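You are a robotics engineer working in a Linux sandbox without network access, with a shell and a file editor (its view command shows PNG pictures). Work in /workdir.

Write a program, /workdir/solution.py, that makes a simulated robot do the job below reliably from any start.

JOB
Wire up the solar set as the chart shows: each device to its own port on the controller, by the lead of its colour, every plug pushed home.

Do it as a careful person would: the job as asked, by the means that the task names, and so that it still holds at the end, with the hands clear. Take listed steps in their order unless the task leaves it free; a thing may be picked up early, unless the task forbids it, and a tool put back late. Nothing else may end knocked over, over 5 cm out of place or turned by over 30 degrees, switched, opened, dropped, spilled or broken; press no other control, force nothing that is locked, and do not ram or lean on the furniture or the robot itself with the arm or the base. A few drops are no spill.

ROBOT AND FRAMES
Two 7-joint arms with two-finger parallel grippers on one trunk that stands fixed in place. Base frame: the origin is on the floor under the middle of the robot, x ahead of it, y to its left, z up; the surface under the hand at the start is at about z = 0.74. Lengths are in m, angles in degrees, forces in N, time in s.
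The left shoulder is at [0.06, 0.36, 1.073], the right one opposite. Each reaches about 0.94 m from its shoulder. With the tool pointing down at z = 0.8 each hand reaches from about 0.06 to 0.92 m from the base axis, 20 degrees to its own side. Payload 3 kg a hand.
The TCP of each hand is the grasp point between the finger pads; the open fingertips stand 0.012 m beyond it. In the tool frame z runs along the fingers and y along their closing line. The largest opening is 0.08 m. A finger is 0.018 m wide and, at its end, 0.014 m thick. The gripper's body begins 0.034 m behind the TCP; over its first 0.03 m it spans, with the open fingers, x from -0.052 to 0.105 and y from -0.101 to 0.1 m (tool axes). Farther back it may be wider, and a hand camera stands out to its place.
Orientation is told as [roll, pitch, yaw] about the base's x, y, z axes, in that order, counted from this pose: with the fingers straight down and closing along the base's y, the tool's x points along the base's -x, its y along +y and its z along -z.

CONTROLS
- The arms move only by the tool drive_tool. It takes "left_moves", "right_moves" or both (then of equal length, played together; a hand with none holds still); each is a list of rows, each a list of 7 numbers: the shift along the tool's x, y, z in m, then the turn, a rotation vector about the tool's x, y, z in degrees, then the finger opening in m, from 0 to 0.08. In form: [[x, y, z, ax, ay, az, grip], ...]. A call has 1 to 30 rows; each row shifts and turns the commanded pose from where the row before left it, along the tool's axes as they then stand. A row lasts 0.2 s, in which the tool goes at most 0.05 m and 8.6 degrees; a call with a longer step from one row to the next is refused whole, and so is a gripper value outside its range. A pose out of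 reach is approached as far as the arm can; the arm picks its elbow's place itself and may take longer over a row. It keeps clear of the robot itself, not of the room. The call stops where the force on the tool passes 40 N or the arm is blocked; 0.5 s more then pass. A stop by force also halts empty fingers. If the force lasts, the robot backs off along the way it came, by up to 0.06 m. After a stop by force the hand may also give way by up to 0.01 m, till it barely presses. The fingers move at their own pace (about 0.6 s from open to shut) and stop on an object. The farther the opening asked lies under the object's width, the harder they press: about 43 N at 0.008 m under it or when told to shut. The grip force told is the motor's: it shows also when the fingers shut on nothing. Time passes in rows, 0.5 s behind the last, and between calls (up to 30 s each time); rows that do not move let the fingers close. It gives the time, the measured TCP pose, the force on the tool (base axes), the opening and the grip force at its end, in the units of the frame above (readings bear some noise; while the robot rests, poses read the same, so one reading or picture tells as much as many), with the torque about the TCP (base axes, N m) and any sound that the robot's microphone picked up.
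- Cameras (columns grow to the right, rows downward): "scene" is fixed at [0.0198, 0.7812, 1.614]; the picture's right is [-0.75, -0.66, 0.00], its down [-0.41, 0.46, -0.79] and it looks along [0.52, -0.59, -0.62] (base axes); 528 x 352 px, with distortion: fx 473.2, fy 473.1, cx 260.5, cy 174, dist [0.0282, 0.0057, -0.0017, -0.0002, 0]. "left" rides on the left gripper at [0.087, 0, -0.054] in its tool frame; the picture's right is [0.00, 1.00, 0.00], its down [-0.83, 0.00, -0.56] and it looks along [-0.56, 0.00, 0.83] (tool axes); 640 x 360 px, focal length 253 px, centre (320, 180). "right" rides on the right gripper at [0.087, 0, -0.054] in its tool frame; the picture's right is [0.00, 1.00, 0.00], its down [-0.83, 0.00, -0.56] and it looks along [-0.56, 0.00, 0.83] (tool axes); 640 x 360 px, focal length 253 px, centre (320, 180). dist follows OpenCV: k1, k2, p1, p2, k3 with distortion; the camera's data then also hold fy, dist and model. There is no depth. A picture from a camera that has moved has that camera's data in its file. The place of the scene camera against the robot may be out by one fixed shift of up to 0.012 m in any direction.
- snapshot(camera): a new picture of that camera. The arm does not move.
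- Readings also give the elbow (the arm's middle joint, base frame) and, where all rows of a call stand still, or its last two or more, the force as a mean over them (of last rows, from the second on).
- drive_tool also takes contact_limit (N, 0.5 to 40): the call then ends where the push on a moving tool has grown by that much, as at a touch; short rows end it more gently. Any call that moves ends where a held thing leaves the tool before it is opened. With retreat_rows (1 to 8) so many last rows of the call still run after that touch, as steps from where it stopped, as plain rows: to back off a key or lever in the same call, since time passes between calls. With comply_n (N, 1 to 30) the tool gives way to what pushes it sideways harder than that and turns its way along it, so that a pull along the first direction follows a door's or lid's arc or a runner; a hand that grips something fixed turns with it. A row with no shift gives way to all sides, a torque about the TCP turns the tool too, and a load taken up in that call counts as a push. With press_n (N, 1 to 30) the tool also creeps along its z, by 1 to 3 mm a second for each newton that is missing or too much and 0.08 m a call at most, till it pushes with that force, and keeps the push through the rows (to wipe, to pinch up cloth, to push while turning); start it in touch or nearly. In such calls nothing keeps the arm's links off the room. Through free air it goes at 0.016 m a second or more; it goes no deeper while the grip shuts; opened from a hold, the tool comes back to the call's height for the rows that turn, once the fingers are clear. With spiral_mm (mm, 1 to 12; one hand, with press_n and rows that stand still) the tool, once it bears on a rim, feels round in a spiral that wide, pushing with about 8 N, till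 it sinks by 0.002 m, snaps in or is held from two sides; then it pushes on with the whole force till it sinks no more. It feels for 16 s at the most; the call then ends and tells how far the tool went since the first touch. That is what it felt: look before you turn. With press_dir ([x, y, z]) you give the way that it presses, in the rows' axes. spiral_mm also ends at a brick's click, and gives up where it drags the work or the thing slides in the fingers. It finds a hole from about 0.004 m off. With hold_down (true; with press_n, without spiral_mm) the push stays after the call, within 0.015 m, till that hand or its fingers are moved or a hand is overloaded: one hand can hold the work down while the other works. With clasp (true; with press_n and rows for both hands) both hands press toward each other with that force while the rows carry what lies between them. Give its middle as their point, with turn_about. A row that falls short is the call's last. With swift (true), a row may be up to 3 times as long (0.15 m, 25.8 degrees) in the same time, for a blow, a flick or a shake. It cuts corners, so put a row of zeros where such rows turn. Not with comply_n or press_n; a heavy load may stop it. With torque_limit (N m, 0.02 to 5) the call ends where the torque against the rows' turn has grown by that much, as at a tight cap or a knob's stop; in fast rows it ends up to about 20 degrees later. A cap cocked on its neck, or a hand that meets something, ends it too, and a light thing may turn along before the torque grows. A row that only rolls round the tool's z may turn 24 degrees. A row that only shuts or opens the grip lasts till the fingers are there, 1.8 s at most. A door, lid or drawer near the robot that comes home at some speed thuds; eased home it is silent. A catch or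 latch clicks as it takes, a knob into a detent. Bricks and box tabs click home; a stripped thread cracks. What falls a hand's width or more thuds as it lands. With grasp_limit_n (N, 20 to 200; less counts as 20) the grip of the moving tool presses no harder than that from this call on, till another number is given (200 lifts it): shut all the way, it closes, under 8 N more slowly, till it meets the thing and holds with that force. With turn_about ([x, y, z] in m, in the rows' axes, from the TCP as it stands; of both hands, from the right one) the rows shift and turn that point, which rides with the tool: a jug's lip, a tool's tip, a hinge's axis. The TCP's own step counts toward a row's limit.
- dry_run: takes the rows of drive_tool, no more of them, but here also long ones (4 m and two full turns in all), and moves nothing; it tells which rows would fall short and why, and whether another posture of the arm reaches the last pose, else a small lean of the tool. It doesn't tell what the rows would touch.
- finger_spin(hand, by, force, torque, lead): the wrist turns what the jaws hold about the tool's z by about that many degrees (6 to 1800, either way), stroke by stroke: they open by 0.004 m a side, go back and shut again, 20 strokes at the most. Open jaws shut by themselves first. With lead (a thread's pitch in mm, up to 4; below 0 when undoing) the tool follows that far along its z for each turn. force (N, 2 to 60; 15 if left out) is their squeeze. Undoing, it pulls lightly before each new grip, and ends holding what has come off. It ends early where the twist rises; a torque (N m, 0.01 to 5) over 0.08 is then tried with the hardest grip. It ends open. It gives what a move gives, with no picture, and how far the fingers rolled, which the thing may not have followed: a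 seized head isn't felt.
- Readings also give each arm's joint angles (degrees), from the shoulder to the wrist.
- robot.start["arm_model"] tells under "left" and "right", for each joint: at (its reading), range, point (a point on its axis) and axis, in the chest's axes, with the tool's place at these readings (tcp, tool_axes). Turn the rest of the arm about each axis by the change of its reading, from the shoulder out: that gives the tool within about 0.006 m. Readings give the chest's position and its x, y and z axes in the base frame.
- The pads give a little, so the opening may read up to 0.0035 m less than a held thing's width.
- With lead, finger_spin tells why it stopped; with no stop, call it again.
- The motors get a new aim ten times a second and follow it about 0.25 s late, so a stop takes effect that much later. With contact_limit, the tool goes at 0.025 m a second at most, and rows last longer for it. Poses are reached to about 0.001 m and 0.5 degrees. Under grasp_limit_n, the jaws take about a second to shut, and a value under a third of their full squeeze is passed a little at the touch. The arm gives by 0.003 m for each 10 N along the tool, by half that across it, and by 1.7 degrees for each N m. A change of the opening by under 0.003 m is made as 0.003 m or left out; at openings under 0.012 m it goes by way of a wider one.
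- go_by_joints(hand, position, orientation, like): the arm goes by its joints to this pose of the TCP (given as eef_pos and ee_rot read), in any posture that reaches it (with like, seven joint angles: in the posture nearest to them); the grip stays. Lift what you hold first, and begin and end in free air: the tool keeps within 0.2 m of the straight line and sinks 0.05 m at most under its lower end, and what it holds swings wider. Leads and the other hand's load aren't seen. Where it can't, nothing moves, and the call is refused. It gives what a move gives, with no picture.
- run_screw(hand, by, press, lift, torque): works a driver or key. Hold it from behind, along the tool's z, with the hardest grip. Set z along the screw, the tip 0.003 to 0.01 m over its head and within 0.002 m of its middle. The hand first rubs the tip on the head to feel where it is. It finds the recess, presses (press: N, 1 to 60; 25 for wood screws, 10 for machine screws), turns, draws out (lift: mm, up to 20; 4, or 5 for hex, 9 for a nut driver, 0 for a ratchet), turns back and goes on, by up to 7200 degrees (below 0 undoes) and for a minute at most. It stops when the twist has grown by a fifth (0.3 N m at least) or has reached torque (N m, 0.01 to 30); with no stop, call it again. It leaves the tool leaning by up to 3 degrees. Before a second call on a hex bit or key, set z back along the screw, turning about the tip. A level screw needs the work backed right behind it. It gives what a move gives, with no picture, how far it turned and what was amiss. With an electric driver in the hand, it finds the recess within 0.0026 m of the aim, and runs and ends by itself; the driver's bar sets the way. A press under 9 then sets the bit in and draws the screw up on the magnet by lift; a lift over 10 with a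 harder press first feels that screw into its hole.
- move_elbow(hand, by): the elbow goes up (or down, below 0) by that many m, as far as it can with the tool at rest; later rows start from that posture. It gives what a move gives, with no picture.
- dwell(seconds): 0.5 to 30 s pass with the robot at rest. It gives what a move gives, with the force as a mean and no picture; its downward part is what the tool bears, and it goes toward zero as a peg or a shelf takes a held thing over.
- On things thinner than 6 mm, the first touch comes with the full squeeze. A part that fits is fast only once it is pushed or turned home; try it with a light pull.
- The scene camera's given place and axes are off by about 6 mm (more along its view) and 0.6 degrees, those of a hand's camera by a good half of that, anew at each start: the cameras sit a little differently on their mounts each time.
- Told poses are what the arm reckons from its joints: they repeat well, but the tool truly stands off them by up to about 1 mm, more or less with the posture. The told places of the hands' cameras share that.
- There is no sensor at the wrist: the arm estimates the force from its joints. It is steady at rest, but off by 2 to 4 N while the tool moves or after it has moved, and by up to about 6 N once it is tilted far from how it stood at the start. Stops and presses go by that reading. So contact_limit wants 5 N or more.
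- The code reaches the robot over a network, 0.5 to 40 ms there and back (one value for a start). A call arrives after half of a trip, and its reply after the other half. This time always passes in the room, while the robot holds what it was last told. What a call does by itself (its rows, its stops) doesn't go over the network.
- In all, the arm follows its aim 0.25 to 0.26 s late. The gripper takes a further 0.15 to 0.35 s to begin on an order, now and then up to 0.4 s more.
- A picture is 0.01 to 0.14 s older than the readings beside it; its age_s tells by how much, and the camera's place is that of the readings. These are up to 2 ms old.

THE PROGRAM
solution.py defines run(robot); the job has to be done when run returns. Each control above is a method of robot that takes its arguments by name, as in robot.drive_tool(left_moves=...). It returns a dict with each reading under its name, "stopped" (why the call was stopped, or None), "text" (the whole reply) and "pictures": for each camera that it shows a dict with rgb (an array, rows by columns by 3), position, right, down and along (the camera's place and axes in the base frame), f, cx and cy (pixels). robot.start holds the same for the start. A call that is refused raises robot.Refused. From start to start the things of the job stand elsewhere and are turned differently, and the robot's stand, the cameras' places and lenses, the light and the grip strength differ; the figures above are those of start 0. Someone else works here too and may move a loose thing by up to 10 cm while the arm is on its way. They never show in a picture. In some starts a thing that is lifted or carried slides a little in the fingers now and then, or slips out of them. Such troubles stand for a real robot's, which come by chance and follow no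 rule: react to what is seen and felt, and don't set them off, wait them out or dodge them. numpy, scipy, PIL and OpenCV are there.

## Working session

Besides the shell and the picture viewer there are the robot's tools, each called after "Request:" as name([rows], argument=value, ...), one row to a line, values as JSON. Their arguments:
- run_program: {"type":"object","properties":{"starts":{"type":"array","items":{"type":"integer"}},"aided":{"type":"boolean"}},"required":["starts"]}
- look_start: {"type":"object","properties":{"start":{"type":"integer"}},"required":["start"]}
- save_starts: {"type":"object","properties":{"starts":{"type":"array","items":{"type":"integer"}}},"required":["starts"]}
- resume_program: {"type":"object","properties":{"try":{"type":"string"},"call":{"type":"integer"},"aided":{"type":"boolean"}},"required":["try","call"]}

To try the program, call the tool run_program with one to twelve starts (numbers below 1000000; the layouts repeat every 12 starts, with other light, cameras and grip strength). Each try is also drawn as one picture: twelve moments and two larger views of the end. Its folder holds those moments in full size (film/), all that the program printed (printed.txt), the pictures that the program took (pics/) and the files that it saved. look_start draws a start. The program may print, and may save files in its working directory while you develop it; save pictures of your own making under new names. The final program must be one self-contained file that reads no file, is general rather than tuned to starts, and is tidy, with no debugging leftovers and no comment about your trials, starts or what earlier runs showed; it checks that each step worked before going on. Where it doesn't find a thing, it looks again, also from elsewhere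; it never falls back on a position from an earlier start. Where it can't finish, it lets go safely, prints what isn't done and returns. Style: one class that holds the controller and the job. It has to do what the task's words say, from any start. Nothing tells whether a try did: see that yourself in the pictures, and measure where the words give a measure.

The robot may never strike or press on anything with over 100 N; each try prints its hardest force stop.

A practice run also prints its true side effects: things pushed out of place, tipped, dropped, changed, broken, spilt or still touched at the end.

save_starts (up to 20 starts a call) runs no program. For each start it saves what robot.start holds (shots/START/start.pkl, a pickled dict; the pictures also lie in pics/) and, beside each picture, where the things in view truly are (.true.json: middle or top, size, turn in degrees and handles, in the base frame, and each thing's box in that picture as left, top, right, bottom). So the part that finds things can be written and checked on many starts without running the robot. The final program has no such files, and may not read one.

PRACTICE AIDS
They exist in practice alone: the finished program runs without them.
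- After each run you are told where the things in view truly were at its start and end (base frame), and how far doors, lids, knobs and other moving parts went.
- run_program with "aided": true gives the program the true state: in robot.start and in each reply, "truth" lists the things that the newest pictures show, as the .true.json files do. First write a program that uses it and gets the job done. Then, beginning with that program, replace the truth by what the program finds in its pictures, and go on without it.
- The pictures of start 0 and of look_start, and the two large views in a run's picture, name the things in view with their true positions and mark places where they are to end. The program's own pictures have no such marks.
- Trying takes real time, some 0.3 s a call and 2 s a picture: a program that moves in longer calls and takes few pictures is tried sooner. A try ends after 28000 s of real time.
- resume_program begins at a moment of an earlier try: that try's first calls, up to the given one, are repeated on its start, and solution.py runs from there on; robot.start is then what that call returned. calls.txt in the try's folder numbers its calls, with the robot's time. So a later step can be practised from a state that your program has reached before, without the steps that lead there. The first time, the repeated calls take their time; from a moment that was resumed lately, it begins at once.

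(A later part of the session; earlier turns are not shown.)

```bash
cd /workdir && sed -n 1,420p src/b_job.py
```

```text
# ---------------------------------------------------------------------------------------------- poses

def pose(position, yaw, tilt):
    return Record(position=np.array(position, float), yaw=float(yaw), tilt=float(tilt), axes=attitude(yaw, tilt))


def shifted(start, shift):
    return pose(start.position + shift, start.yaw, start.tilt)


def raised(start, height):
    return shifted(start, UP * max(height - start.position[2], 0.0))


def overreach(hand, position, axes):
    """By how much a pose lies beyond the arm's easy reach, and the level way back toward the shoulder."""
    back = np.array([0.06, 0.36 * SIDE[hand], 1.073]) - position + 0.207 * axes[:, 2]
    along = back @ axes[:, 2]
    return np.hypot(along, np.linalg.norm(back - along * axes[:, 2]) - 0.088) - 0.67, unit(back * [1, 1, 0])


def within_reach(hand, goal):
    for _ in range(4):
        excess, back = overreach(hand, goal.position, goal.axes)
        goal = shifted(goal, back * max(excess, 0.0))
    return goal


def strain(hand, goal):
    """A cost for poses near the end of the arm's reach."""
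    excess = overreach(hand, goal.position, goal.axes)[0]
    return np.inf if excess > 0.03 else max(excess + 0.02, 0.0) * 30


def course(hand, route, step, turn):
    """Evenly spaced poses along a route, after its first one."""
    poses = []
    for start, goal in zip(route, route[1:]):
        shift, swing = goal.position - start.position, np.array([wrapped(goal.yaw - start.yaw), goal.tilt - start.tilt])
        count = int(max(np.linalg.norm(shift) / step, np.linalg.norm(swing) / turn)) + 1
        inner = [pose(start.position + shift * k / count, *([start.yaw, start.tilt] + swing * k / count)) for k in range(1, count)]
        poses += [within_reach(hand, each) if np.linalg.norm(swing) > 15 else each for each in inner] + [goal]
    return poses


def rows_through(start, poses, opening):
    """Rows for drive_tool that lead from start through the poses."""
    rows = []
    for before, after in zip([start] + poses, poses):
        shift, swing = after.position - before.position, Rotation.from_matrix(before.axes.T @ after.axes).as_rotvec()
        count = int(max(np.linalg.norm(shift) / 0.049, np.degrees(np.linalg.norm(swing)) / 8.5)) + 1
        for k in range(count):
            axes = before.axes @ Rotation.from_rotvec(swing * k / count).as_matrix()
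            rows.append((axes.T @ shift / count).tolist() + (np.degrees(swing) / count).tolist() + [opening])
    return rows


def finger_drop(tilt):
    """How far below the TCP the fingers' lowest corner is."""
    return 0.012 * np.cos(np.radians(tilt)) + 0.009 * abs(np.sin(np.radians(tilt)))


def as_held(plug, grasp):
    """A plug's middle and axis in the tool frame, once the fingers have shut on it and lined it up."""
    flat = np.array([1.0, 0.0, 1.0])
    return Record(centre=(plug.centre - grasp.position) @ grasp.axes * flat, axis=unit(plug.axes[:, 0] @ grasp.axes * flat))


def upright_over(socket, held, yaw, height=0.0):
    """The pose in which a held plug points straight down, its tip at a height over the socket."""
    tilt = np.degrees(np.arctan2(held.axis[0], held.axis[2]))
    return pose(socket + UP * height - attitude(yaw, tilt) @ (held.centre + PIN_TIP * held.axis), yaw, tilt)


class SolarWiring:
    """Drives the two arms and does the job.

    A plug is taken by its sides with the hand leaning back over its cable. The hand then leans the other way, which
    points the pin down, and pushes it in. A plug that can't be taken like that is first laid somewhere better.
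    """

    WIDE, AJAR = 0.08, 0.03         # finger openings: to look, and around a plug
    TRAVEL, CARRY = 0.235, 0.16     # heights of the TCP over the table: empty, and with a plug
    SPAN = 0.38                     # how far apart a lead's plugs may be laid
    SNAG = 14                       # the pull, in N, at which a move among the cables ends

    def __init__(self, robot):
        self.robot = robot
        self.readings = robot.start
        self.arms = {hand: {name: np.array(value) for name, value in robot.start['arm_model'][hand].items()}
                     | {'chest': robot.start['chest position']} for hand in HANDS}
        self.opening = {hand: min(float(robot.start[hand + '_opening']), self.WIDE) for hand in HANDS}
        self.mounts = {hand: np.zeros(6) for hand in HANDS}
        self.gains = {}
        self.table = 0.74
        self.centre = None                                  # of the controller's top
        self.bench = None
        self.sockets = {}                                   # (colour, 'port' or 'device') -> place
        self.solids = []
        self.seated = {}                                    # the same keys -> axes of the plug that sits there
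        self.views, self.plugs, self.cables = [], {}, {}    # the last survey
        self.setbacks = dict.fromkeys(COLOURS, 0)
        self.failures = []                                  # poses in which a step didn't work
        self.palm_points = edge_points(PALM)

    # ------------------------------------------------------------------------------------------ moving

    def where(self, hand):
        axes = Rotation.from_euler('xyz', self.readings[hand + '_ee_rot'], degrees=True).as_matrix() @ attitude(0, 0)
        here = pose(self.readings[hand + '_eef_pos'], bearing(axes[:, 1]) - 90, np.degrees(np.arctan2(-axes[2, 0], -axes[2, 2])))
        here.axes = axes
        return here

    def is_at(self, hand, goal, margin):
        here = self.where(hand)
        turn = Rotation.from_matrix(here.axes.T @ goal.axes).magnitude()
        return np.linalg.norm(here.position - goal.position) < margin and turn < 10 * margin

    def move(self, routes, step=0.045, **options):
        """Leads one hand or both through their lists of poses. True if they arrived."""
        rows = {hand: rows_through(self.where(hand), course(hand, [self.where(hand)] + goals, step, 8.0), self.opening[hand])
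                for hand, goals in routes.items()}
        count = max(len(each) for each in rows.values()) + 1
        for hand in rows:
            rows[hand] += [[0.0] * 6 + [self.opening[hand]]] * (count - len(rows[hand]))
        for first in range(0, count, 30):
            self.readings = self.robot.drive_tool(**{hand + '_moves': rows[hand][first:first + 30] for hand in rows}, **options)
            if self.readings['stopped']:
                return False
        return all(self.is_at(hand, goals[-1], 0.008) for hand, goals in routes.items())

    def feel(self, hand, goals, limit=SNAG, step=0.02):
        """Moves slowly, and no further once something resists."""
        return self.move({hand: goals}, step, contact_limit=limit)

    def rest(self):
        self.readings = self.robot.dwell(seconds=0.5)

    def set_fingers(self, hand, opening):
        self.opening[hand] = opening
        self.readings = self.robot.drive_tool(**{hand + '_moves': [[0.0] * 6 + [opening]] * 4})
        return self.readings[hand + '_opening']

    def above(self, hand, goal, height):
        return within_reach(hand, raised(goal, self.table + height))

    def fixed_boxes(self):
        ground = np.r_[self.centre[:2], self.table]
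        return np.array([box for box, _ in self.solids] + [self.box_at(ground, box) for box in SURROUNDINGS])

    def posture_for(self, hand, route):
        """The joint angles with which an arm best begins a route, and a cost for the limits and things it comes near."""
        model, now, boxes = self.arms[hand], np.array(self.readings[hand + '_joint angles']), self.fixed_boxes()
        tall = boxes[boxes[:, 5] > self.table + self.CARRY]

        def closeness(arm, floor):
            elbow, wrist, flange = arm.pivots[:, 3], arm.pivots[:, 4], arm.pivots[:, 6]
            links = box_distance(np.stack([elbow, (elbow + wrist) / 2, wrist, flange], 1), boxes) - ARM_RADII
            ends = arm.tcp[:, None] + HAND_ENDS @ arm.tool.transpose(0, 2, 1)
            gap = np.hstack([links, box_distance(ends, tall) - 0.03, ends[..., 2] - floor]).min(1)
            return (np.maximum(0.03 - gap, 0) / 0.012) ** 2 + 20 * np.maximum(1.15 - elbow[:, 2], 0)

        first = joints = steer(model, np.vstack([now, POSTURES]), route[0], 16)
        swing = np.max([closeness(arm_chain(model, now + share * (first - now)), self.table + self.CARRY)
                        for share in np.linspace(0.15, 0.85, 6)], 0)
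        worst = 0.0
        for goal in route[:1] + course(hand, route, 0.09, 25):
            joints = steer(model, joints, goal, 3)
            arm, margin = arm_chain(model, joints), np.minimum(joints - FREE_RANGE[:, 0], FREE_RANGE[:, 1] - joints).min(1)
            miss = np.linalg.norm(arm.tcp - goal.position, axis=1) + 0.1 * np.linalg.norm(arm.tool - goal.axes, axis=(1, 2))
            worst = np.maximum(worst, closeness(arm, 0.0) + (np.maximum(20 - margin, 0) / 8) ** 2 + 1000 * miss)
        costs = worst + swing + np.abs(first - now).max(1) / 150
        return first[costs.argmin()], costs.min()

    def swing_to(self, hand, route, joints=None):
        """Takes a raised, empty hand by its joints to the beginning of a route. True if it arrived."""
        joints, goal = self.posture_for(hand, route)[0] if joints is None else joints, route[0]
        if self.is_at(hand, goal, 0.005) and np.abs(joints - self.readings[hand + '_joint angles']).max() < 10:
            return True
        orientation = Rotation.from_matrix(goal.axes @ attitude(0, 0).T).as_euler('xyz', degrees=True)
        try:
            self.readings = self.robot.go_by_joints(hand=hand, position=goal.position.tolist(), orientation=orientation.tolist(),
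                                                    like=joints.tolist())
        except self.robot.Refused:
            return False
        return self.is_at(hand, goal, 0.02)

    def park(self, *hands):
        goals = {hand: pose([0.38, 0.48 * SIDE[hand], 1.14], 0, 0) for hand in hands}
        for hand in sorted(hands, key=lambda each: -SIDE[each] * self.where(each).position[1]):
            if not self.is_at(hand, goals[hand], 0.02):
                self.rise(hand)
                if not self.swing_to(hand, [goals[hand]]):
                    self.move({hand: [goals[hand]]})

    def rise(self, hand):
        """Takes an empty hand up to where it can travel. If a cable hangs on it, it first draws back from under that."""
        for aside in (0.0, 0.04, -0.08, 0.0):
            here = self.where(hand)
            if here.position[2] > self.table + self.TRAVEL - 0.02 or self.feel(hand, [self.above(hand, here, self.TRAVEL)]):
                return
            self.feel(hand, [shifted(self.where(hand), attitude(here.yaw, 0) @ [0.05, aside, 0.015])])

    # ------------------------------------------------------------------------------------------ looking

    def as_view(self, hand, picture):
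        view = Record(hand=hand, rgb=picture['rgb'].astype(np.float32), f=picture['f'], centre=np.array([picture['cx'], picture['cy']]),
                      told_position=np.array(picture['position']), told_axes=np.array([picture[k] for k in ('right', 'down', 'along')]),
                      tool=self.where(hand), opening=self.readings[hand + '_opening'])
        return remount(view, self.mounts[hand])

    def photograph(self, *hands):
        self.rest()
        return [self.as_view(hand, self.robot.snapshot(camera=hand)['pictures'][hand]) for hand in hands]

    def interpret(self, view):
        """Adds to a view what hides the table in it, what could be taken for a lead, and the leads' colours."""
        size = view.rgb.shape[:2]
        view.cover = np.zeros(size, np.float32)
        lookalike = {colour: np.ones(size, np.uint8) for colour in COLOURS}
        pixels = np.stack(np.meshgrid(np.arange(size[1]), np.arange(size[0])), -1)
        ways = rays(view, pixels)
        ground = view.position + ways * ((self.table - view.position[2]) / np.minimum(ways[..., 2:], -1e-3))
        bare = ((ground[..., :2] > self.bench[0::2]) & (ground[..., :2] < self.bench[1::2])).all(-1)
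        for mask in lookalike.values():
            mask[bare] = 0
        for box, colours in sorted(self.solids, key=lambda solid: solid[0][5]):
            paint(view, view.cover, corners(box), box[5])
            for colour, mask in lookalike.items():
                paint(view, mask, corners(box), int(colour in colours))
        for key, axes in self.seated.items():
            middle = self.sockets[key] + UP * HALF_LENGTH
            paint(view, view.cover, middle + PLUG_BODY @ axes.T, middle[2] + HALF_LENGTH, 1)
        for finger in np.split(finger_boxes(view.opening, view.opening), 2):
            points = np.vstack([corners(box) for box in finger] + [corners(finger[-1]) - [0, 0, 0.015]])
            paint(view, view.cover, view.tool.position + points @ view.tool.axes.T, 9.0)
        view.lookalike = {colour: mask > 0 for colour, mask in lookalike.items()}
        wood = view.rgb[bare & (view.cover == 0)]
        wood = np.median(wood, 0) if len(wood) > 5000 else WOOD
        gain = self.gains.setdefault(view.hand, WOOD / wood * wood[1] / WOOD[1])
        view.shares = colour_shares(view.rgb * (gain * WOOD[1] / wood[1]).astype(np.float32), bare & (view.cover == 0))
        return view

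    def lookout(self, hand, eye, yaw, tilt):
        """The pose that puts the hand's camera at eye: counted from the controller, y toward the hand's side."""
        yaw *= SIDE[hand]
        return within_reach(hand, pose(self.centre + np.multiply(eye, [1, SIDE[hand], 1]) - attitude(yaw, tilt) @ CAMERA, yaw, tilt))

    def overview(self, shift=(0.0, 0.0, 0.0)):
        """Four pictures of the table: each hand takes one of its own side and one of the middle."""
        inner, outer = sorted(HANDS, key=lambda hand: SIDE[hand] * (self.where(hand).position[1] - self.centre[1]))
        routes = {hand: [self.lookout(hand, np.add((-0.18, 0.06, 0.28), shift), 0, -8),
                         self.lookout(hand, np.add((-0.04, 0.29, 0.29), shift), 0, -24)] for hand in HANDS}
        routes[outer].reverse()
        for hand in (inner, outer):
            self.rise(hand)
            if not self.swing_to(hand, routes[hand]):
                self.park(hand)
                self.swing_to(hand, routes[hand])
        self.opening = dict.fromkeys(HANDS, self.WIDE)
        views = []
        for stop in range(2):
            self.move({hand: [routes[hand][stop]] for hand in HANDS})
            views += self.photograph(*HANDS)
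        return views

    def find_controller(self):
        """Finds the row of five ports, from further places if the first pictures don't show it."""
        views = [self.as_view(hand, self.robot.start['pictures'][hand]) for hand in HANDS]
        grid = level_grid(0.4, 0.9, -0.5, 0.5, self.table + PORT_HEIGHT, 0.001)
        for x, y in ((0.42, 0.15), (0.36, 0.25), (0.5, 0.12), (None, None)):
            rows = [sum(np.roll(cv2.dilate(ring_map(view, grid), np.ones((5, 5))), round(k * PORT_PITCH * 1000), 1) for k in range(-2, 3))
                    for view in views]
            best = max(rows, key=np.max)
            if best.max() > 4.1:
                self.centre = grid[np.unravel_index(best.argmax(), best.shape)]
                return True
            if x is not None:
                self.move({hand: [pose([x, SIDE[hand] * y - 0.05, 1.05], 0, -10)] for hand in HANDS})
                views = self.photograph(*HANDS)
        return False

    def measure_set(self):
        """Measures the ten sockets and the cameras' mounts together, and tells the devices apart."""
        self.park(*HANDS)
        views = self.overview()
        for spread in (0.0, 0.04, -0.04):
            for hand, other in (HANDS, HANDS[::-1]):
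                stops = [self.lookout(hand, np.array([x, y + spread, 0.0]) - distance * attitude(yaw, tilt) @ GAZE, yaw, tilt)
                         for x, y, yaw, tilt, distance in ((0.1, 0.18, 35, 10, 0.23), (0.05, 0.04, -25, 0, 0.2), (0.08, 0.08, -100, -10, 0.22),
                                                           (0.08, 0.04, -180, -34, 0.23), (0.14, 0.26, -180, -34, 0.21), (0.13, 0.25, -60, -5, 0.21))]
                self.park(other)
                for goal in stops if self.swing_to(hand, [self.above(hand, stops[0], self.TRAVEL)] + stops) else ():
                    self.move({hand: [goal]})
                    views += self.photograph(hand)
                self.move({hand: [self.above(hand, self.where(hand), self.TRAVEL)]})
            for view in views:
                view.rings = getattr(view, 'rings', None) or find_rings(view, self.centre)
            self.mounts, points = adjust_bundle(views, self.centre)
            if len(points) == 2 * len(CHART) and self.name_sockets(points, views):
                return True
        return False

    def name_sockets(self, points, views):
        """Sorts the sockets into ports and devices; a device is known by its colour and height."""
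        points = points[np.argsort(np.linalg.norm((points - self.centre) * [1, 0.5, 0], axis=1))]
        ports, others = sorted(points[:5], key=lambda point: -point[1]), points[5:]
        if np.abs(np.linalg.norm(np.diff(ports, axis=0), axis=1) - PORT_PITCH).max() > 0.003:
            return False
        around = np.array([[0.019 * heading(angle) for angle in range(-30, 121, 10)]])
        tops = np.array([np.median([np.median(sample(view, view.rgb, point + around)[0], 0) for view in views
                                    if any(np.linalg.norm(project(view, point) - ring) < 3 for ring in view.rings)], 0) for point in others])
        left, devices = list(range(len(others))), {}
        for name, mark in (('radio', tops[:, 0] - tops[:, 2]), ('pump', tops[:, 2] - tops[:, 0]), ('battery', others[:, 2]),
                           ('lamp', tops.min(1)), ('panel', -tops.max(1))):
            left.sort(key=lambda k: mark[k])
            devices[name] = others[left.pop()]
        self.centre = np.mean(ports, 0)
        self.table = self.centre[2] - PORT_HEIGHT
        self.bench = BENCH + self.centre[[0, 0, 1, 1]]
        for port, (colour, name) in zip(ports, CHART.items()):
            self.sockets[colour, 'port'], self.sockets[colour, 'device'] = port, devices[name]
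        parts = [(self.centre, CONTROLLER, 'white')] + [(devices[name], *part) for name in DEVICES for part in DEVICES[name]]
        self.solids = [(self.box_at(origin, box), colours.split()) for origin, box, colours in parts]
        return True

    def box_at(self, origin, box):
        return np.r_[box[:4] + origin[[0, 0, 1, 1]], self.table, origin[2] + box[4]]

    def survey(self, shift=(0.0, 0.0, 0.0)):
        """Finds the loose plugs and the run of the cables, and notes any socket that has lost its plug."""
        views = self.overview(shift)
        for key in list(self.seated):
            x, y, z = self.sockets[key]
            if max(ring_map(view, level_grid(x - 0.02, x + 0.02, y - 0.02, y + 0.02, z, 0.001)).max() for view in views) > 0.75:
                del self.seated[key]
        self.views = [self.interpret(view) for view in views]
        heights = self.table + HALF_WIDTH + np.array([0.0, 0.012, 0.024, PORT_HEIGHT])
        self.plugs = {colour: find_plugs(self.views, colour, self.bench, heights)[:len(self.open_sockets(colour))]
                      if self.open_sockets(colour) else [] for colour in COLOURS}
        self.cables = find_cables(self.views, self.bench + [0, 0.03, 0, 0], self.table)

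    def open_sockets(self, colour):
        return [(colour, end) for end in ('port', 'device') if (colour, end) not in self.seated]

    # ------------------------------------------------------------------------------------------ planning

    def agenda(self):
        """The leads still to do: one that is begun comes first, one that lies under another waits for that."""
        todo = [colour for colour in ORDER if self.open_sockets(colour)]
        covered = {colour: covered_lengths(self.views, self.plugs[colour], self.table) for colour in todo}
        return sorted(todo, key=lambda colour: (self.setbacks[colour] // 4, len(self.open_sockets(colour)),
                                                any(covered[colour][other] > covered[other][colour] + 1.5 for other in todo)))

    def obstacles(self, plug=None, cable_stays=True):
        """What a hand has to keep clear of: fixed boxes, other plugs and cables, all but the plug it goes for."""
        others = [(other.centre, other.axes) for plugs in self.plugs.values() for other in plugs if other is not plug]
        others += [(self.sockets[key] + UP * HALF_LENGTH, axes) for key, axes in self.seated.items()]
        shape = np.vstack([PLUG_BODY, PLUG_BODY[:4] * [0, 1, 1], [[PIN_TIP, 0, 0], [-TAIL, 0, 0], [-0.021, 0, 0]]])
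        hard = np.vstack([np.full((1, 3), 9.0)] + [middle + shape @ axes.T for middle, axes in others])
        soft = [np.full((1, 3), 9.0)]
        for colour, points in self.cables.items():
            if plug is None or colour != plug.colour:
                soft.append(points)
            elif cable_stays:
                soft.append(points[box_distance((points - plug.centre) @ plug.axes, np.array([[-0.04, 0.02, -0.012, 0.012, -0.02, 0.03]])) > 0])
        return Record(boxes=self.fixed_boxes(), hard=hard, soft=np.vstack(soft))

    def crowding(self, goal, things, opening, narrowest=2 * HALF_WIDTH):
        """A cost for how near a hand comes to things on its way down to a pose; infinite if it would hit one."""
        fingers = finger_boxes(narrowest, opening)
        palm = goal.position + self.palm_points @ goal.axes.T
        tips = goal.position + np.vstack([corners(box) for box in fingers]) @ goal.axes.T
        points = np.vstack([palm, tips])
        near = things.boxes[((things.boxes[:, 0::2] < points.max(0) + 0.02) & (things.boxes[:, 1::2] > points.min(0) - 0.02)).all(1)]
        fixed = min(box_distance(points, near).min() if len(near) else 1.0, palm[:, 2].min() - self.table)
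        if fixed < 0.004:
            return np.inf
        hard, soft = (points[np.linalg.norm(points - goal.position, axis=1) < 0.16] for points in (things.hard, things.soft))
        lifts = np.array([0.0, 0.012, 0.03, 0.06])[:, None, None] * UP
        plugs = box_distance((hard - goal.position - lifts) @ goal.axes, np.vstack([fingers, PALM])).min(initial=1.0)
        if plugs < 0.0005:
            return np.inf
        local = (soft - goal.position - lifts) @ goal.axes
        pinched = (box_distance(local[0], finger_boxes(0.0, opening)) < 0.001).sum()
        brushed = (box_distance(local, np.vstack([fingers, PALM])) < 0.003).any(0).sum()
        return (max(0.012 - fixed, 0) * 200 + max(0.006 - plugs, 0) * 300 + 0.6 * min(pinched, 12) + 0.35 * np.sqrt(brushed)
                + self.misgivings(goal))

    def misgivings(self, goal):
        """A cost for poses like those in which a step has failed."""
        return sum((np.linalg.norm(goal.position - failed.position) < 0.025)
                   * (1 + 3 * np.exp(-(np.linalg.norm(goal.axes - failed.axes) / 0.35) ** 2)) for failed in self.failures)

    def grasp_pose(self, plug, tilt, skew, back, lift):
        """The pose that takes a plug by its sides, the camera on the pin's side."""
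        axis = plug.axes[:, 0]
        tilt += np.degrees(np.arcsin(-axis[2]))
        position = plug.centre - back * axis + UP * (finger_drop(tilt) - HALF_WIDTH + lift)
        position[2] = max(position[2], self.table + finger_drop(tilt) + lift)
        return pose(position, bearing(-axis) + skew, tilt)

    def grasps(self, hand, plug, tilts, backs):
        """The best ways in which a hand can take a plug. Tilts and backs are listed with their costs."""
        things, ways = self.obstacles(plug), []
        for (tilt, tilt_cost), (back, back_cost), skew, lift in itertools.product(tilts, backs, (0, 15, -15, 28, -28), (0.003, 0.0055)):
            goal = self.grasp_pose(plug, tilt, skew, back, lift)
            cost = tilt_cost + back_cost + (skew / 18) ** 2 + (lift - 0.003) * 300 + strain(hand, goal)
            ways += [Record(cost=cost + (self.AJAR - opening) * 100, style=(tilt, skew, back, lift), pose=goal, opening=opening + 0.0004 * abs(skew))
                     for opening in (self.AJAR, 0.023)]
        return cheapest(ways, lambda way: self.crowding(way.pose, things, way.opening), 2)

    def cable_grasps(self, hand, colour, plug):
        """The best ways in which a hand can take a cable near its loose plug, or far from its seated one if that isn't seen."""
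        start = plug.centre - TAIL * plug.axes[:, 0] if plug else self.anchor(colour)
        sections, things, ways = cable_sections(self.cables[colour], start) if start is not None else [], self.obstacles(), []
        for rank, section in enumerate(sections if plug else sections[::-1]):
            length, way = (TAIL + section.length, section.way) if plug else (0.17, -section.way)
```

```bash
cd /workdir && sed -n 420,710p src/b_job.py
```

```text
            length, way = (TAIL + section.length, section.way) if plug else (0.17, -section.way)
            for turn, tilt in itertools.product((0, 180), (0, 15, -15)) if 0.045 < length < 0.25 else ():
                goal = raised(pose(section.point, bearing(way) + turn, tilt), self.table + finger_drop(tilt) + 0.001)
                ways.append(Record(cost=3 + 0.2 * rank + abs(tilt) / 20 + strain(hand, goal), style=None, pose=goal, opening=0.022,
                                   length=length, turn=turn, section=section))

        def crowding(way):
            local = (things.soft - way.section.point) @ plug_axes(way.section.way)
            foreign = things.soft[(np.abs(local) > [0.03, 0.008, 0.015]).any(1)]
            return self.crowding(way.pose, Record(boxes=things.boxes, hard=things.hard, soft=foreign), way.opening, 2 * CABLE_RADIUS)

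        return cheapest(ways, crowding, 3)

    def pushes(self, hand, key, held, things):
        """The best poses in which a hand can push a held plug home, all turned differently."""
        options = []
        for yaw in range(-90, 91, 5):
            goal = upright_over(self.sockets[key], held, yaw, HALF_LENGTH - PIN_TIP)
            options.append(Record(cost=strain(hand, goal) + (yaw / 70) ** 2, pose=goal))
        best = []
        for push in cheapest(options, lambda option: self.crowding(option.pose, things, self.AJAR), len(options)):
            if all(abs(push.pose.yaw - other.pose.yaw) > 15 for other in best):
                best.append(push)
        return best[:4]

    def anchor(self, colour):
        """Where this lead's cable leaves its seated plug, if it has one."""
        return next((self.sockets[key] + UP * (HALF_LENGTH + TAIL) for key in self.seated if key[0] == colour), None)

    def carry_route(self, hand, start, goal):
        return [self.above(hand, start, self.CARRY), self.above(hand, goal, self.CARRY), goal]

    def arm_cost(self, plan):
        """Chooses the posture for a plan that takes something up and sets it down, and gives that posture's cost."""
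        grasp = plan.way.pose
        plan.route = ([self.above(plan.hand, grasp, self.TRAVEL), grasp] + self.carry_route(plan.hand, grasp, plan.goal)
                      + [self.above(plan.hand, plan.goal, self.TRAVEL)])
        plan.joints, cost = self.posture_for(plan.hand, plan.route)
        return cost if cost < 8 else np.inf

    def plan_connection(self, colour):
        """The best way to take a plug of this colour as it lies and push it into the lead's next socket."""
        key, plans = self.open_sockets(colour)[0], []
        for plug, hand in itertools.product(self.plugs[colour], HANDS):
            things = self.obstacles(plug, cable_stays=False)
            left_at_edge = sum(max(self.bench[0] + 0.09 - other.centre[0], 0) for other in self.plugs[colour] if other is not plug)
            for way in self.grasps(hand, plug, ((-45, 0.0), (-40, 0.5), (-50, 0.5)), ((0.007, 0.0), (0.01, 0.5), (0.004, 0.7))):
                for push in self.pushes(hand, key, as_held(plug, way.pose), things):
                    cost = way.cost + push.cost + 30 * left_at_edge + abs(wrapped(push.pose.yaw - way.pose.yaw)) / 120
                    plans.append(Record(cost=cost, hand=hand, colour=colour, plug=plug, way=way, key=key, goal=push.pose))
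        return next(iter(cheapest(plans, self.arm_cost, 1, 32)), None)

    def resting_places(self, colour, plug, origin):
        """Places and directions in which to lay a plug, each with a plan for connecting it from there."""
        things, anchor = self.obstacles(plug or Record(colour=colour), cable_stays=False), self.anchor(colour)
        held, key = Record(centre=np.array([-0.003, 0.0, 0.013]), axis=unit([1.0, 0.0, 1.0])), self.open_sockets(colour)[0]
        pushes = {hand: self.pushes(hand, key, held, things) for hand in HANDS}
        places = []
        for spot in level_grid(*(self.bench + [0.07, -0.09, 0.1, -0.1]), self.table + HALF_WIDTH, 0.025).reshape(-1, 3):
            room, distance = np.linalg.norm((np.vstack([things.hard, things.soft]) - spot)[:, :2], axis=1).min(), np.linalg.norm(spot - origin)
            if anchor is None:
                natural, cost = bearing(plug.axes[:, 0]), 15 * distance
            else:
                span = np.linalg.norm((spot - anchor)[:2])
                natural, cost = bearing(spot - anchor), 4 * distance + 12 * abs(span - 0.28) + (np.inf if span > self.SPAN else 0)
            cost += 30 * max(0.07 - room, 0) + 25 * max(self.bench[0] + 0.11 - spot[0], 0) + 60 * max(0.05 - distance, 0)
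            if room > 0.022 and box_distance(spot[None], things.boxes)[0] > 0.04 and cost < np.inf:
                for turn, hand in itertools.product((0, 25, -25, 50, -50, 80, -80), HANDS):
                    laid = Record(centre=spot, axes=plug_axes(heading(natural + turn)), hand=hand, pushes=pushes[hand], things=things)
                    laid.way = Record(pose=self.grasp_pose(laid, -45, 0, 0.007, 0.003))
                    laid.cost = cost + (turn / 40) ** 2 + 2 * strain(hand, laid.way.pose) + min([np.inf] + [push.cost for push in laid.pushes])
                    places.append(laid)
        return cheapest(places, lambda laid: self.crowding(laid.way.pose, things, 0.06), 150, 600)

    def plan_transfer(self, colour):
        """The best way to move a plug of this colour to a better place, by its body or else by its cable."""
        plans = []
        for plug in self.plugs[colour] or [None]:
            ways = {hand: self.cable_grasps(hand, colour, plug)
                    + (self.grasps(hand, plug, ((-20, 0.0), (0, 0.2), (-45, 0.3), (15, 0.6)), ((0.004, 0.0), (0.0, 0.3), (0.009, 0.3))) if plug else [])
                    for hand in HANDS}
            origins = [way.pose.position for hand in HANDS for way in ways[hand]]
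            for laid in self.resting_places(colour, plug, plug.centre if plug else origins[0]) if origins else ():
                for hand, way in ((hand, way) for hand in HANDS for way in ways[hand]):
                    if way.style:
                        goal = self.grasp_pose(laid, way.style[0], 0, way.style[2], way.style[3] + 0.001)
                    else:
                        goal = pose(laid.centre - way.length * laid.axes[:, 0] + 0.013 * UP, bearing(laid.axes[:, 0]) + way.turn, way.pose.tilt)
                    cost = way.cost + laid.cost + strain(hand, goal) + abs(wrapped(goal.yaw - way.pose.yaw)) / 90
                    plans.append(Record(cost=cost, hand=hand, colour=colour, plug=plug, way=way, laid=laid, goal=goal))

        def both_moves(plan):
            laid = plan.laid
            if not hasattr(laid, 'onward'):
                laid.onward = min(self.arm_cost(Record(hand=laid.hand, way=laid.way, goal=push.pose)) for push in laid.pushes[:2])
            return laid.onward + self.arm_cost(plan) if laid.onward < np.inf else np.inf

        plans = cheapest(plans, lambda plan: self.crowding(plan.goal, plan.laid.things, self.AJAR), 30, 600)
        return next(iter(cheapest(plans, both_moves, 1)), None)

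    # ------------------------------------------------------------------------------------------ handling

    def fail(self, goal):
        self.failures.append(goal)
        return False

    def holds_plug(self, hand):
        return 0.0105 < self.readings[hand + '_opening'] < 0.0155

    def withdraw(self, hand):
        """Opens the fingers a little and takes the hand back and up."""
        self.set_fingers(hand, max(self.opening[hand], self.AJAR - 0.003))
        here = self.where(hand)
        self.feel(hand, [shifted(here, -0.04 * here.axes[:, 2])])
        self.rise(hand)

    def approach(self, plan):
        """Brings the open hand to just over its grasp, the other one out of the way."""
        hand, grasp = plan.hand, plan.way.pose
        self.park(*(other for other in HANDS if other != hand))
        if not self.swing_to(hand, plan.route, plan.joints):
            return False
        self.opening[hand] = plan.way.opening + 0.012
        return self.move({hand: [self.above(hand, grasp, self.CARRY)]}) and self.feel(hand, [shifted(grasp, 0.045 * UP)])

    def grip(self, hand, grasp, opening):
        """Goes down around a plug or cable and shuts the fingers. True if the hand got there."""
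        self.opening[hand] = opening
        self.move({hand: [shifted(grasp, 0.03 * UP)]})
        self.rest()
        if not (self.feel(hand, [grasp], 8, 0.004) or self.is_at(hand, grasp, 0.003)):
            return False
        self.set_fingers(hand, 0.0)
        return True

    def take_plug(self, plan):
        """Takes a plug after a close look at it. Gives how it sits in the hand, or None."""
        hand, plug = plan.hand, plan.plug
        seen = fit_plug([self.interpret(*self.photograph(hand))], plug.colour, plug.centre, plug.axes, LYING_SLACK)
        if seen.views and (seen.fill < 0.55 or seen.spill > 0.4 or np.linalg.norm(seen.centre - plug.centre) > 0.012):
            return None
        if not self.grip(hand, self.grasp_pose(seen, *plan.way.style), plan.way.opening) or not self.holds_plug(hand):
            return None
        held = as_held(seen, self.where(hand))
        self.feel(hand, [shifted(self.where(hand), 0.05 * UP)])
        if self.holds_plug(hand) and self.points_forward(hand, plug.colour, held):
            return held
        self.set_down(hand, plan.way.pose)
        return None

    def points_forward(self, hand, colour, held):
        """Whether it is the pin, and not the cable, that sticks out of the fingers."""
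        view = self.interpret(*self.photograph(hand))
        beyond = held.centre + np.linspace(0.026, 0.04, 8)[:, None, None] * held.axis + np.outer(np.linspace(-0.004, 0.004, 5), [0, 1, 0])
        return sample(view, view.shares[colour], view.tool.position + beyond @ view.tool.axes.T).max(1).min() < 0.7

    def set_down(self, hand, goal):
        """Lowers what the hand holds to a pose near by, until it touches."""
        return self.feel(hand, [shifted(goal, 0.02 * UP)]) and (self.feel(hand, [shifted(goal, 0.001 * UP)], 8, 0.004) or True)

    def put_back(self, plan):
        """Lays whatever the hand still holds down where it was taken from."""
        if self.readings[plan.hand + '_opening'] > 0.0015:
            self.feel(plan.hand, self.carry_route(plan.hand, self.where(plan.hand), plan.way.pose)[:2])
            self.set_down(plan.hand, plan.way.pose)

    def clear_socket(self, hand, over, sweep):
        """Feels for the top beside a socket and wipes cables off it with the pin. Gives the TCP's height at the touch."""
        level, top = attitude(over.yaw, 0), None
        for side in (1, -1, 1, -1):
            beside = shifted(over, level @ [0, 0.008 * side, 0])
            self.feel(hand, [raised(beside, over.position[2] + 0.009 if top is None else top + 0.003)], 8)
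            self.rest()
            self.feel(hand, [shifted(beside, -0.009 * UP)], 5, 0.001)
            touch = self.where(hand).position[2]
            if top is not None and touch > top - 0.0012:
                return min(top, touch)
            top = touch
            middle = shifted(over, UP * (top + 0.001 - over.position[2]))
            turns = np.linspace(0, 3 * np.pi, 16)
            ring = np.column_stack([-0.016 * np.sin(turns), 0.011 * side * np.cos(turns), 0 * turns]) * sweep
            self.feel(hand, [shifted(self.where(hand), 0.001 * UP)] + [shifted(middle, level @ point) for point in ring], 10)
        return top

    def insert(self, hand, key, held, yaw):
        """Pushes the held plug into the socket under it until it clicks and its shoulder is down. True if it is home."""
        over, ahead = upright_over(self.sockets[key], held, yaw), heading(yaw)
        nudges, sweep, clicked = [0.0055 * ahead, -0.011 * ahead, None], 1.0, False
        for attempts_left in (3, 2, 1, 0):
            top = self.clear_socket(hand, over, sweep)
            self.feel(hand, [shifted(over, UP * (top + 0.002 - over.position[2]))], 10)
            if not self.holds_plug(hand):
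                return False
            down = (-UP @ self.where(hand).axes).tolist()
            self.readings = self.robot.drive_tool(**{hand + '_moves': [[0.0] * 7] * 8}, press_n=28, press_dir=down, spiral_mm=5)
            here, clicked = self.where(hand), 'snap' in self.readings['text'].partition('heard')[2]
            depth = top - here.position[2]
            if clicked and (depth > PIN_TIP - HALF_LENGTH - 0.0013 or not attempts_left):
                return True
            if not self.feel(hand, [raised(here, top + 0.012)], 38, 0.003) and clicked:
                return True
            if depth > 0.0025:
                over, sweep = shifted(over, (here.position - over.position) * [1, 1, 0]), sweep + 0.4
            elif nudges[0] is None:
                break
            else:
                over = shifted(over, nudges.pop(0))
        return False

    def connect(self, plan):
        hand, yaw = plan.hand, plan.goal.yaw
        held = self.approach(plan) and self.take_plug(plan)
        if not held:
            return self.fail(plan.way.pose)
        over = upright_over(self.sockets[plan.key], held, yaw, 0.015)
        if self.feel(hand, self.carry_route(hand, self.where(hand), over)) and self.insert(hand, plan.key, held, yaw):
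            self.seated[plan.key] = plug_axes(-UP, self.where(hand).axes[:, 1])
            return True
        self.put_back(plan)
        return self.fail(plan.goal)

    def transfer(self, plan):
        hand, way = plan.hand, plan.way
        if not self.approach(plan):
            return self.fail(way.pose)
        if way.style:
            taken, route = self.take_plug(plan), self.carry_route(hand, way.pose, plan.goal)[:2]
        else:
            taken = self.grip(hand, way.pose, way.opening) and 0.001 < self.readings[hand + '_opening'] < 0.007
            height = np.clip(way.length + 0.03, 0.11, self.TRAVEL)
            over = shifted(plan.goal, plan.laid.axes[:, 0] * max(way.length - 0.05, 0))
            route = [self.above(hand, way.pose, height), self.above(hand, over, height)]
        if not taken:
            return self.fail(way.pose)
        if self.feel(hand, route) and self.set_down(hand, plan.goal):
            return True
        self.put_back(plan)
        return self.fail(plan.goal)

    # ------------------------------------------------------------------------------------------ the job

    def advance(self, colour):
        """Does the next thing that this lead needs. None if nothing can be done for it now, else whether it worked."""
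        connection = self.plan_connection(colour)
        transfer = None if connection and connection.cost < 10 else self.plan_transfer(colour)
        if connection and (not transfer or connection.cost < transfer.cost + 4):
            plan, action = connection, self.connect
        elif transfer:
            plan, action = transfer, self.transfer
        else:
            return None
        worked = action(plan)
        if self.where(plan.hand).position[2] < self.table + self.CARRY or self.opening[plan.hand] == 0:
            self.withdraw(plan.hand)
        return worked

    def wire_up(self):
        """Looks, does one step, and looks again, until every socket holds its plug."""
        shifts = itertools.cycle([(0.05, 0.04, 0.02), (-0.05, -0.02, 0.01), (0.03, -0.04, 0.04)])
        for _ in range(40):
            self.survey()
            todo = self.agenda()
            if not todo or min(self.setbacks[colour] for colour in todo) > 11:
                return
            if not self.plugs[todo[0]]:
                self.survey(next(shifts))
            if not self.advance(todo[0]):
                self.setbacks[todo[0]] += 1

    def finish(self):
        """Lets go, clears the hands and tells what isn't done."""
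        for hand in HANDS:
            if self.opening[hand] == 0:
                self.withdraw(hand)
        if self.centre is not None:
            self.park(*HANDS)
        missing = [f'{colour} lead at the {CHART[colour] if end == "device" else "controller"}'
                   for colour in COLOURS for _, end in self.open_sockets(colour)]
        print('Not done: ' + ', '.join(missing) if missing else 'All five leads are plugged in.')


def run(robot):
    job = SolarWiring(robot)
    try:
        if job.find_controller() and job.measure_set():
            job.wire_up()
    finally:
        job.finish()
```

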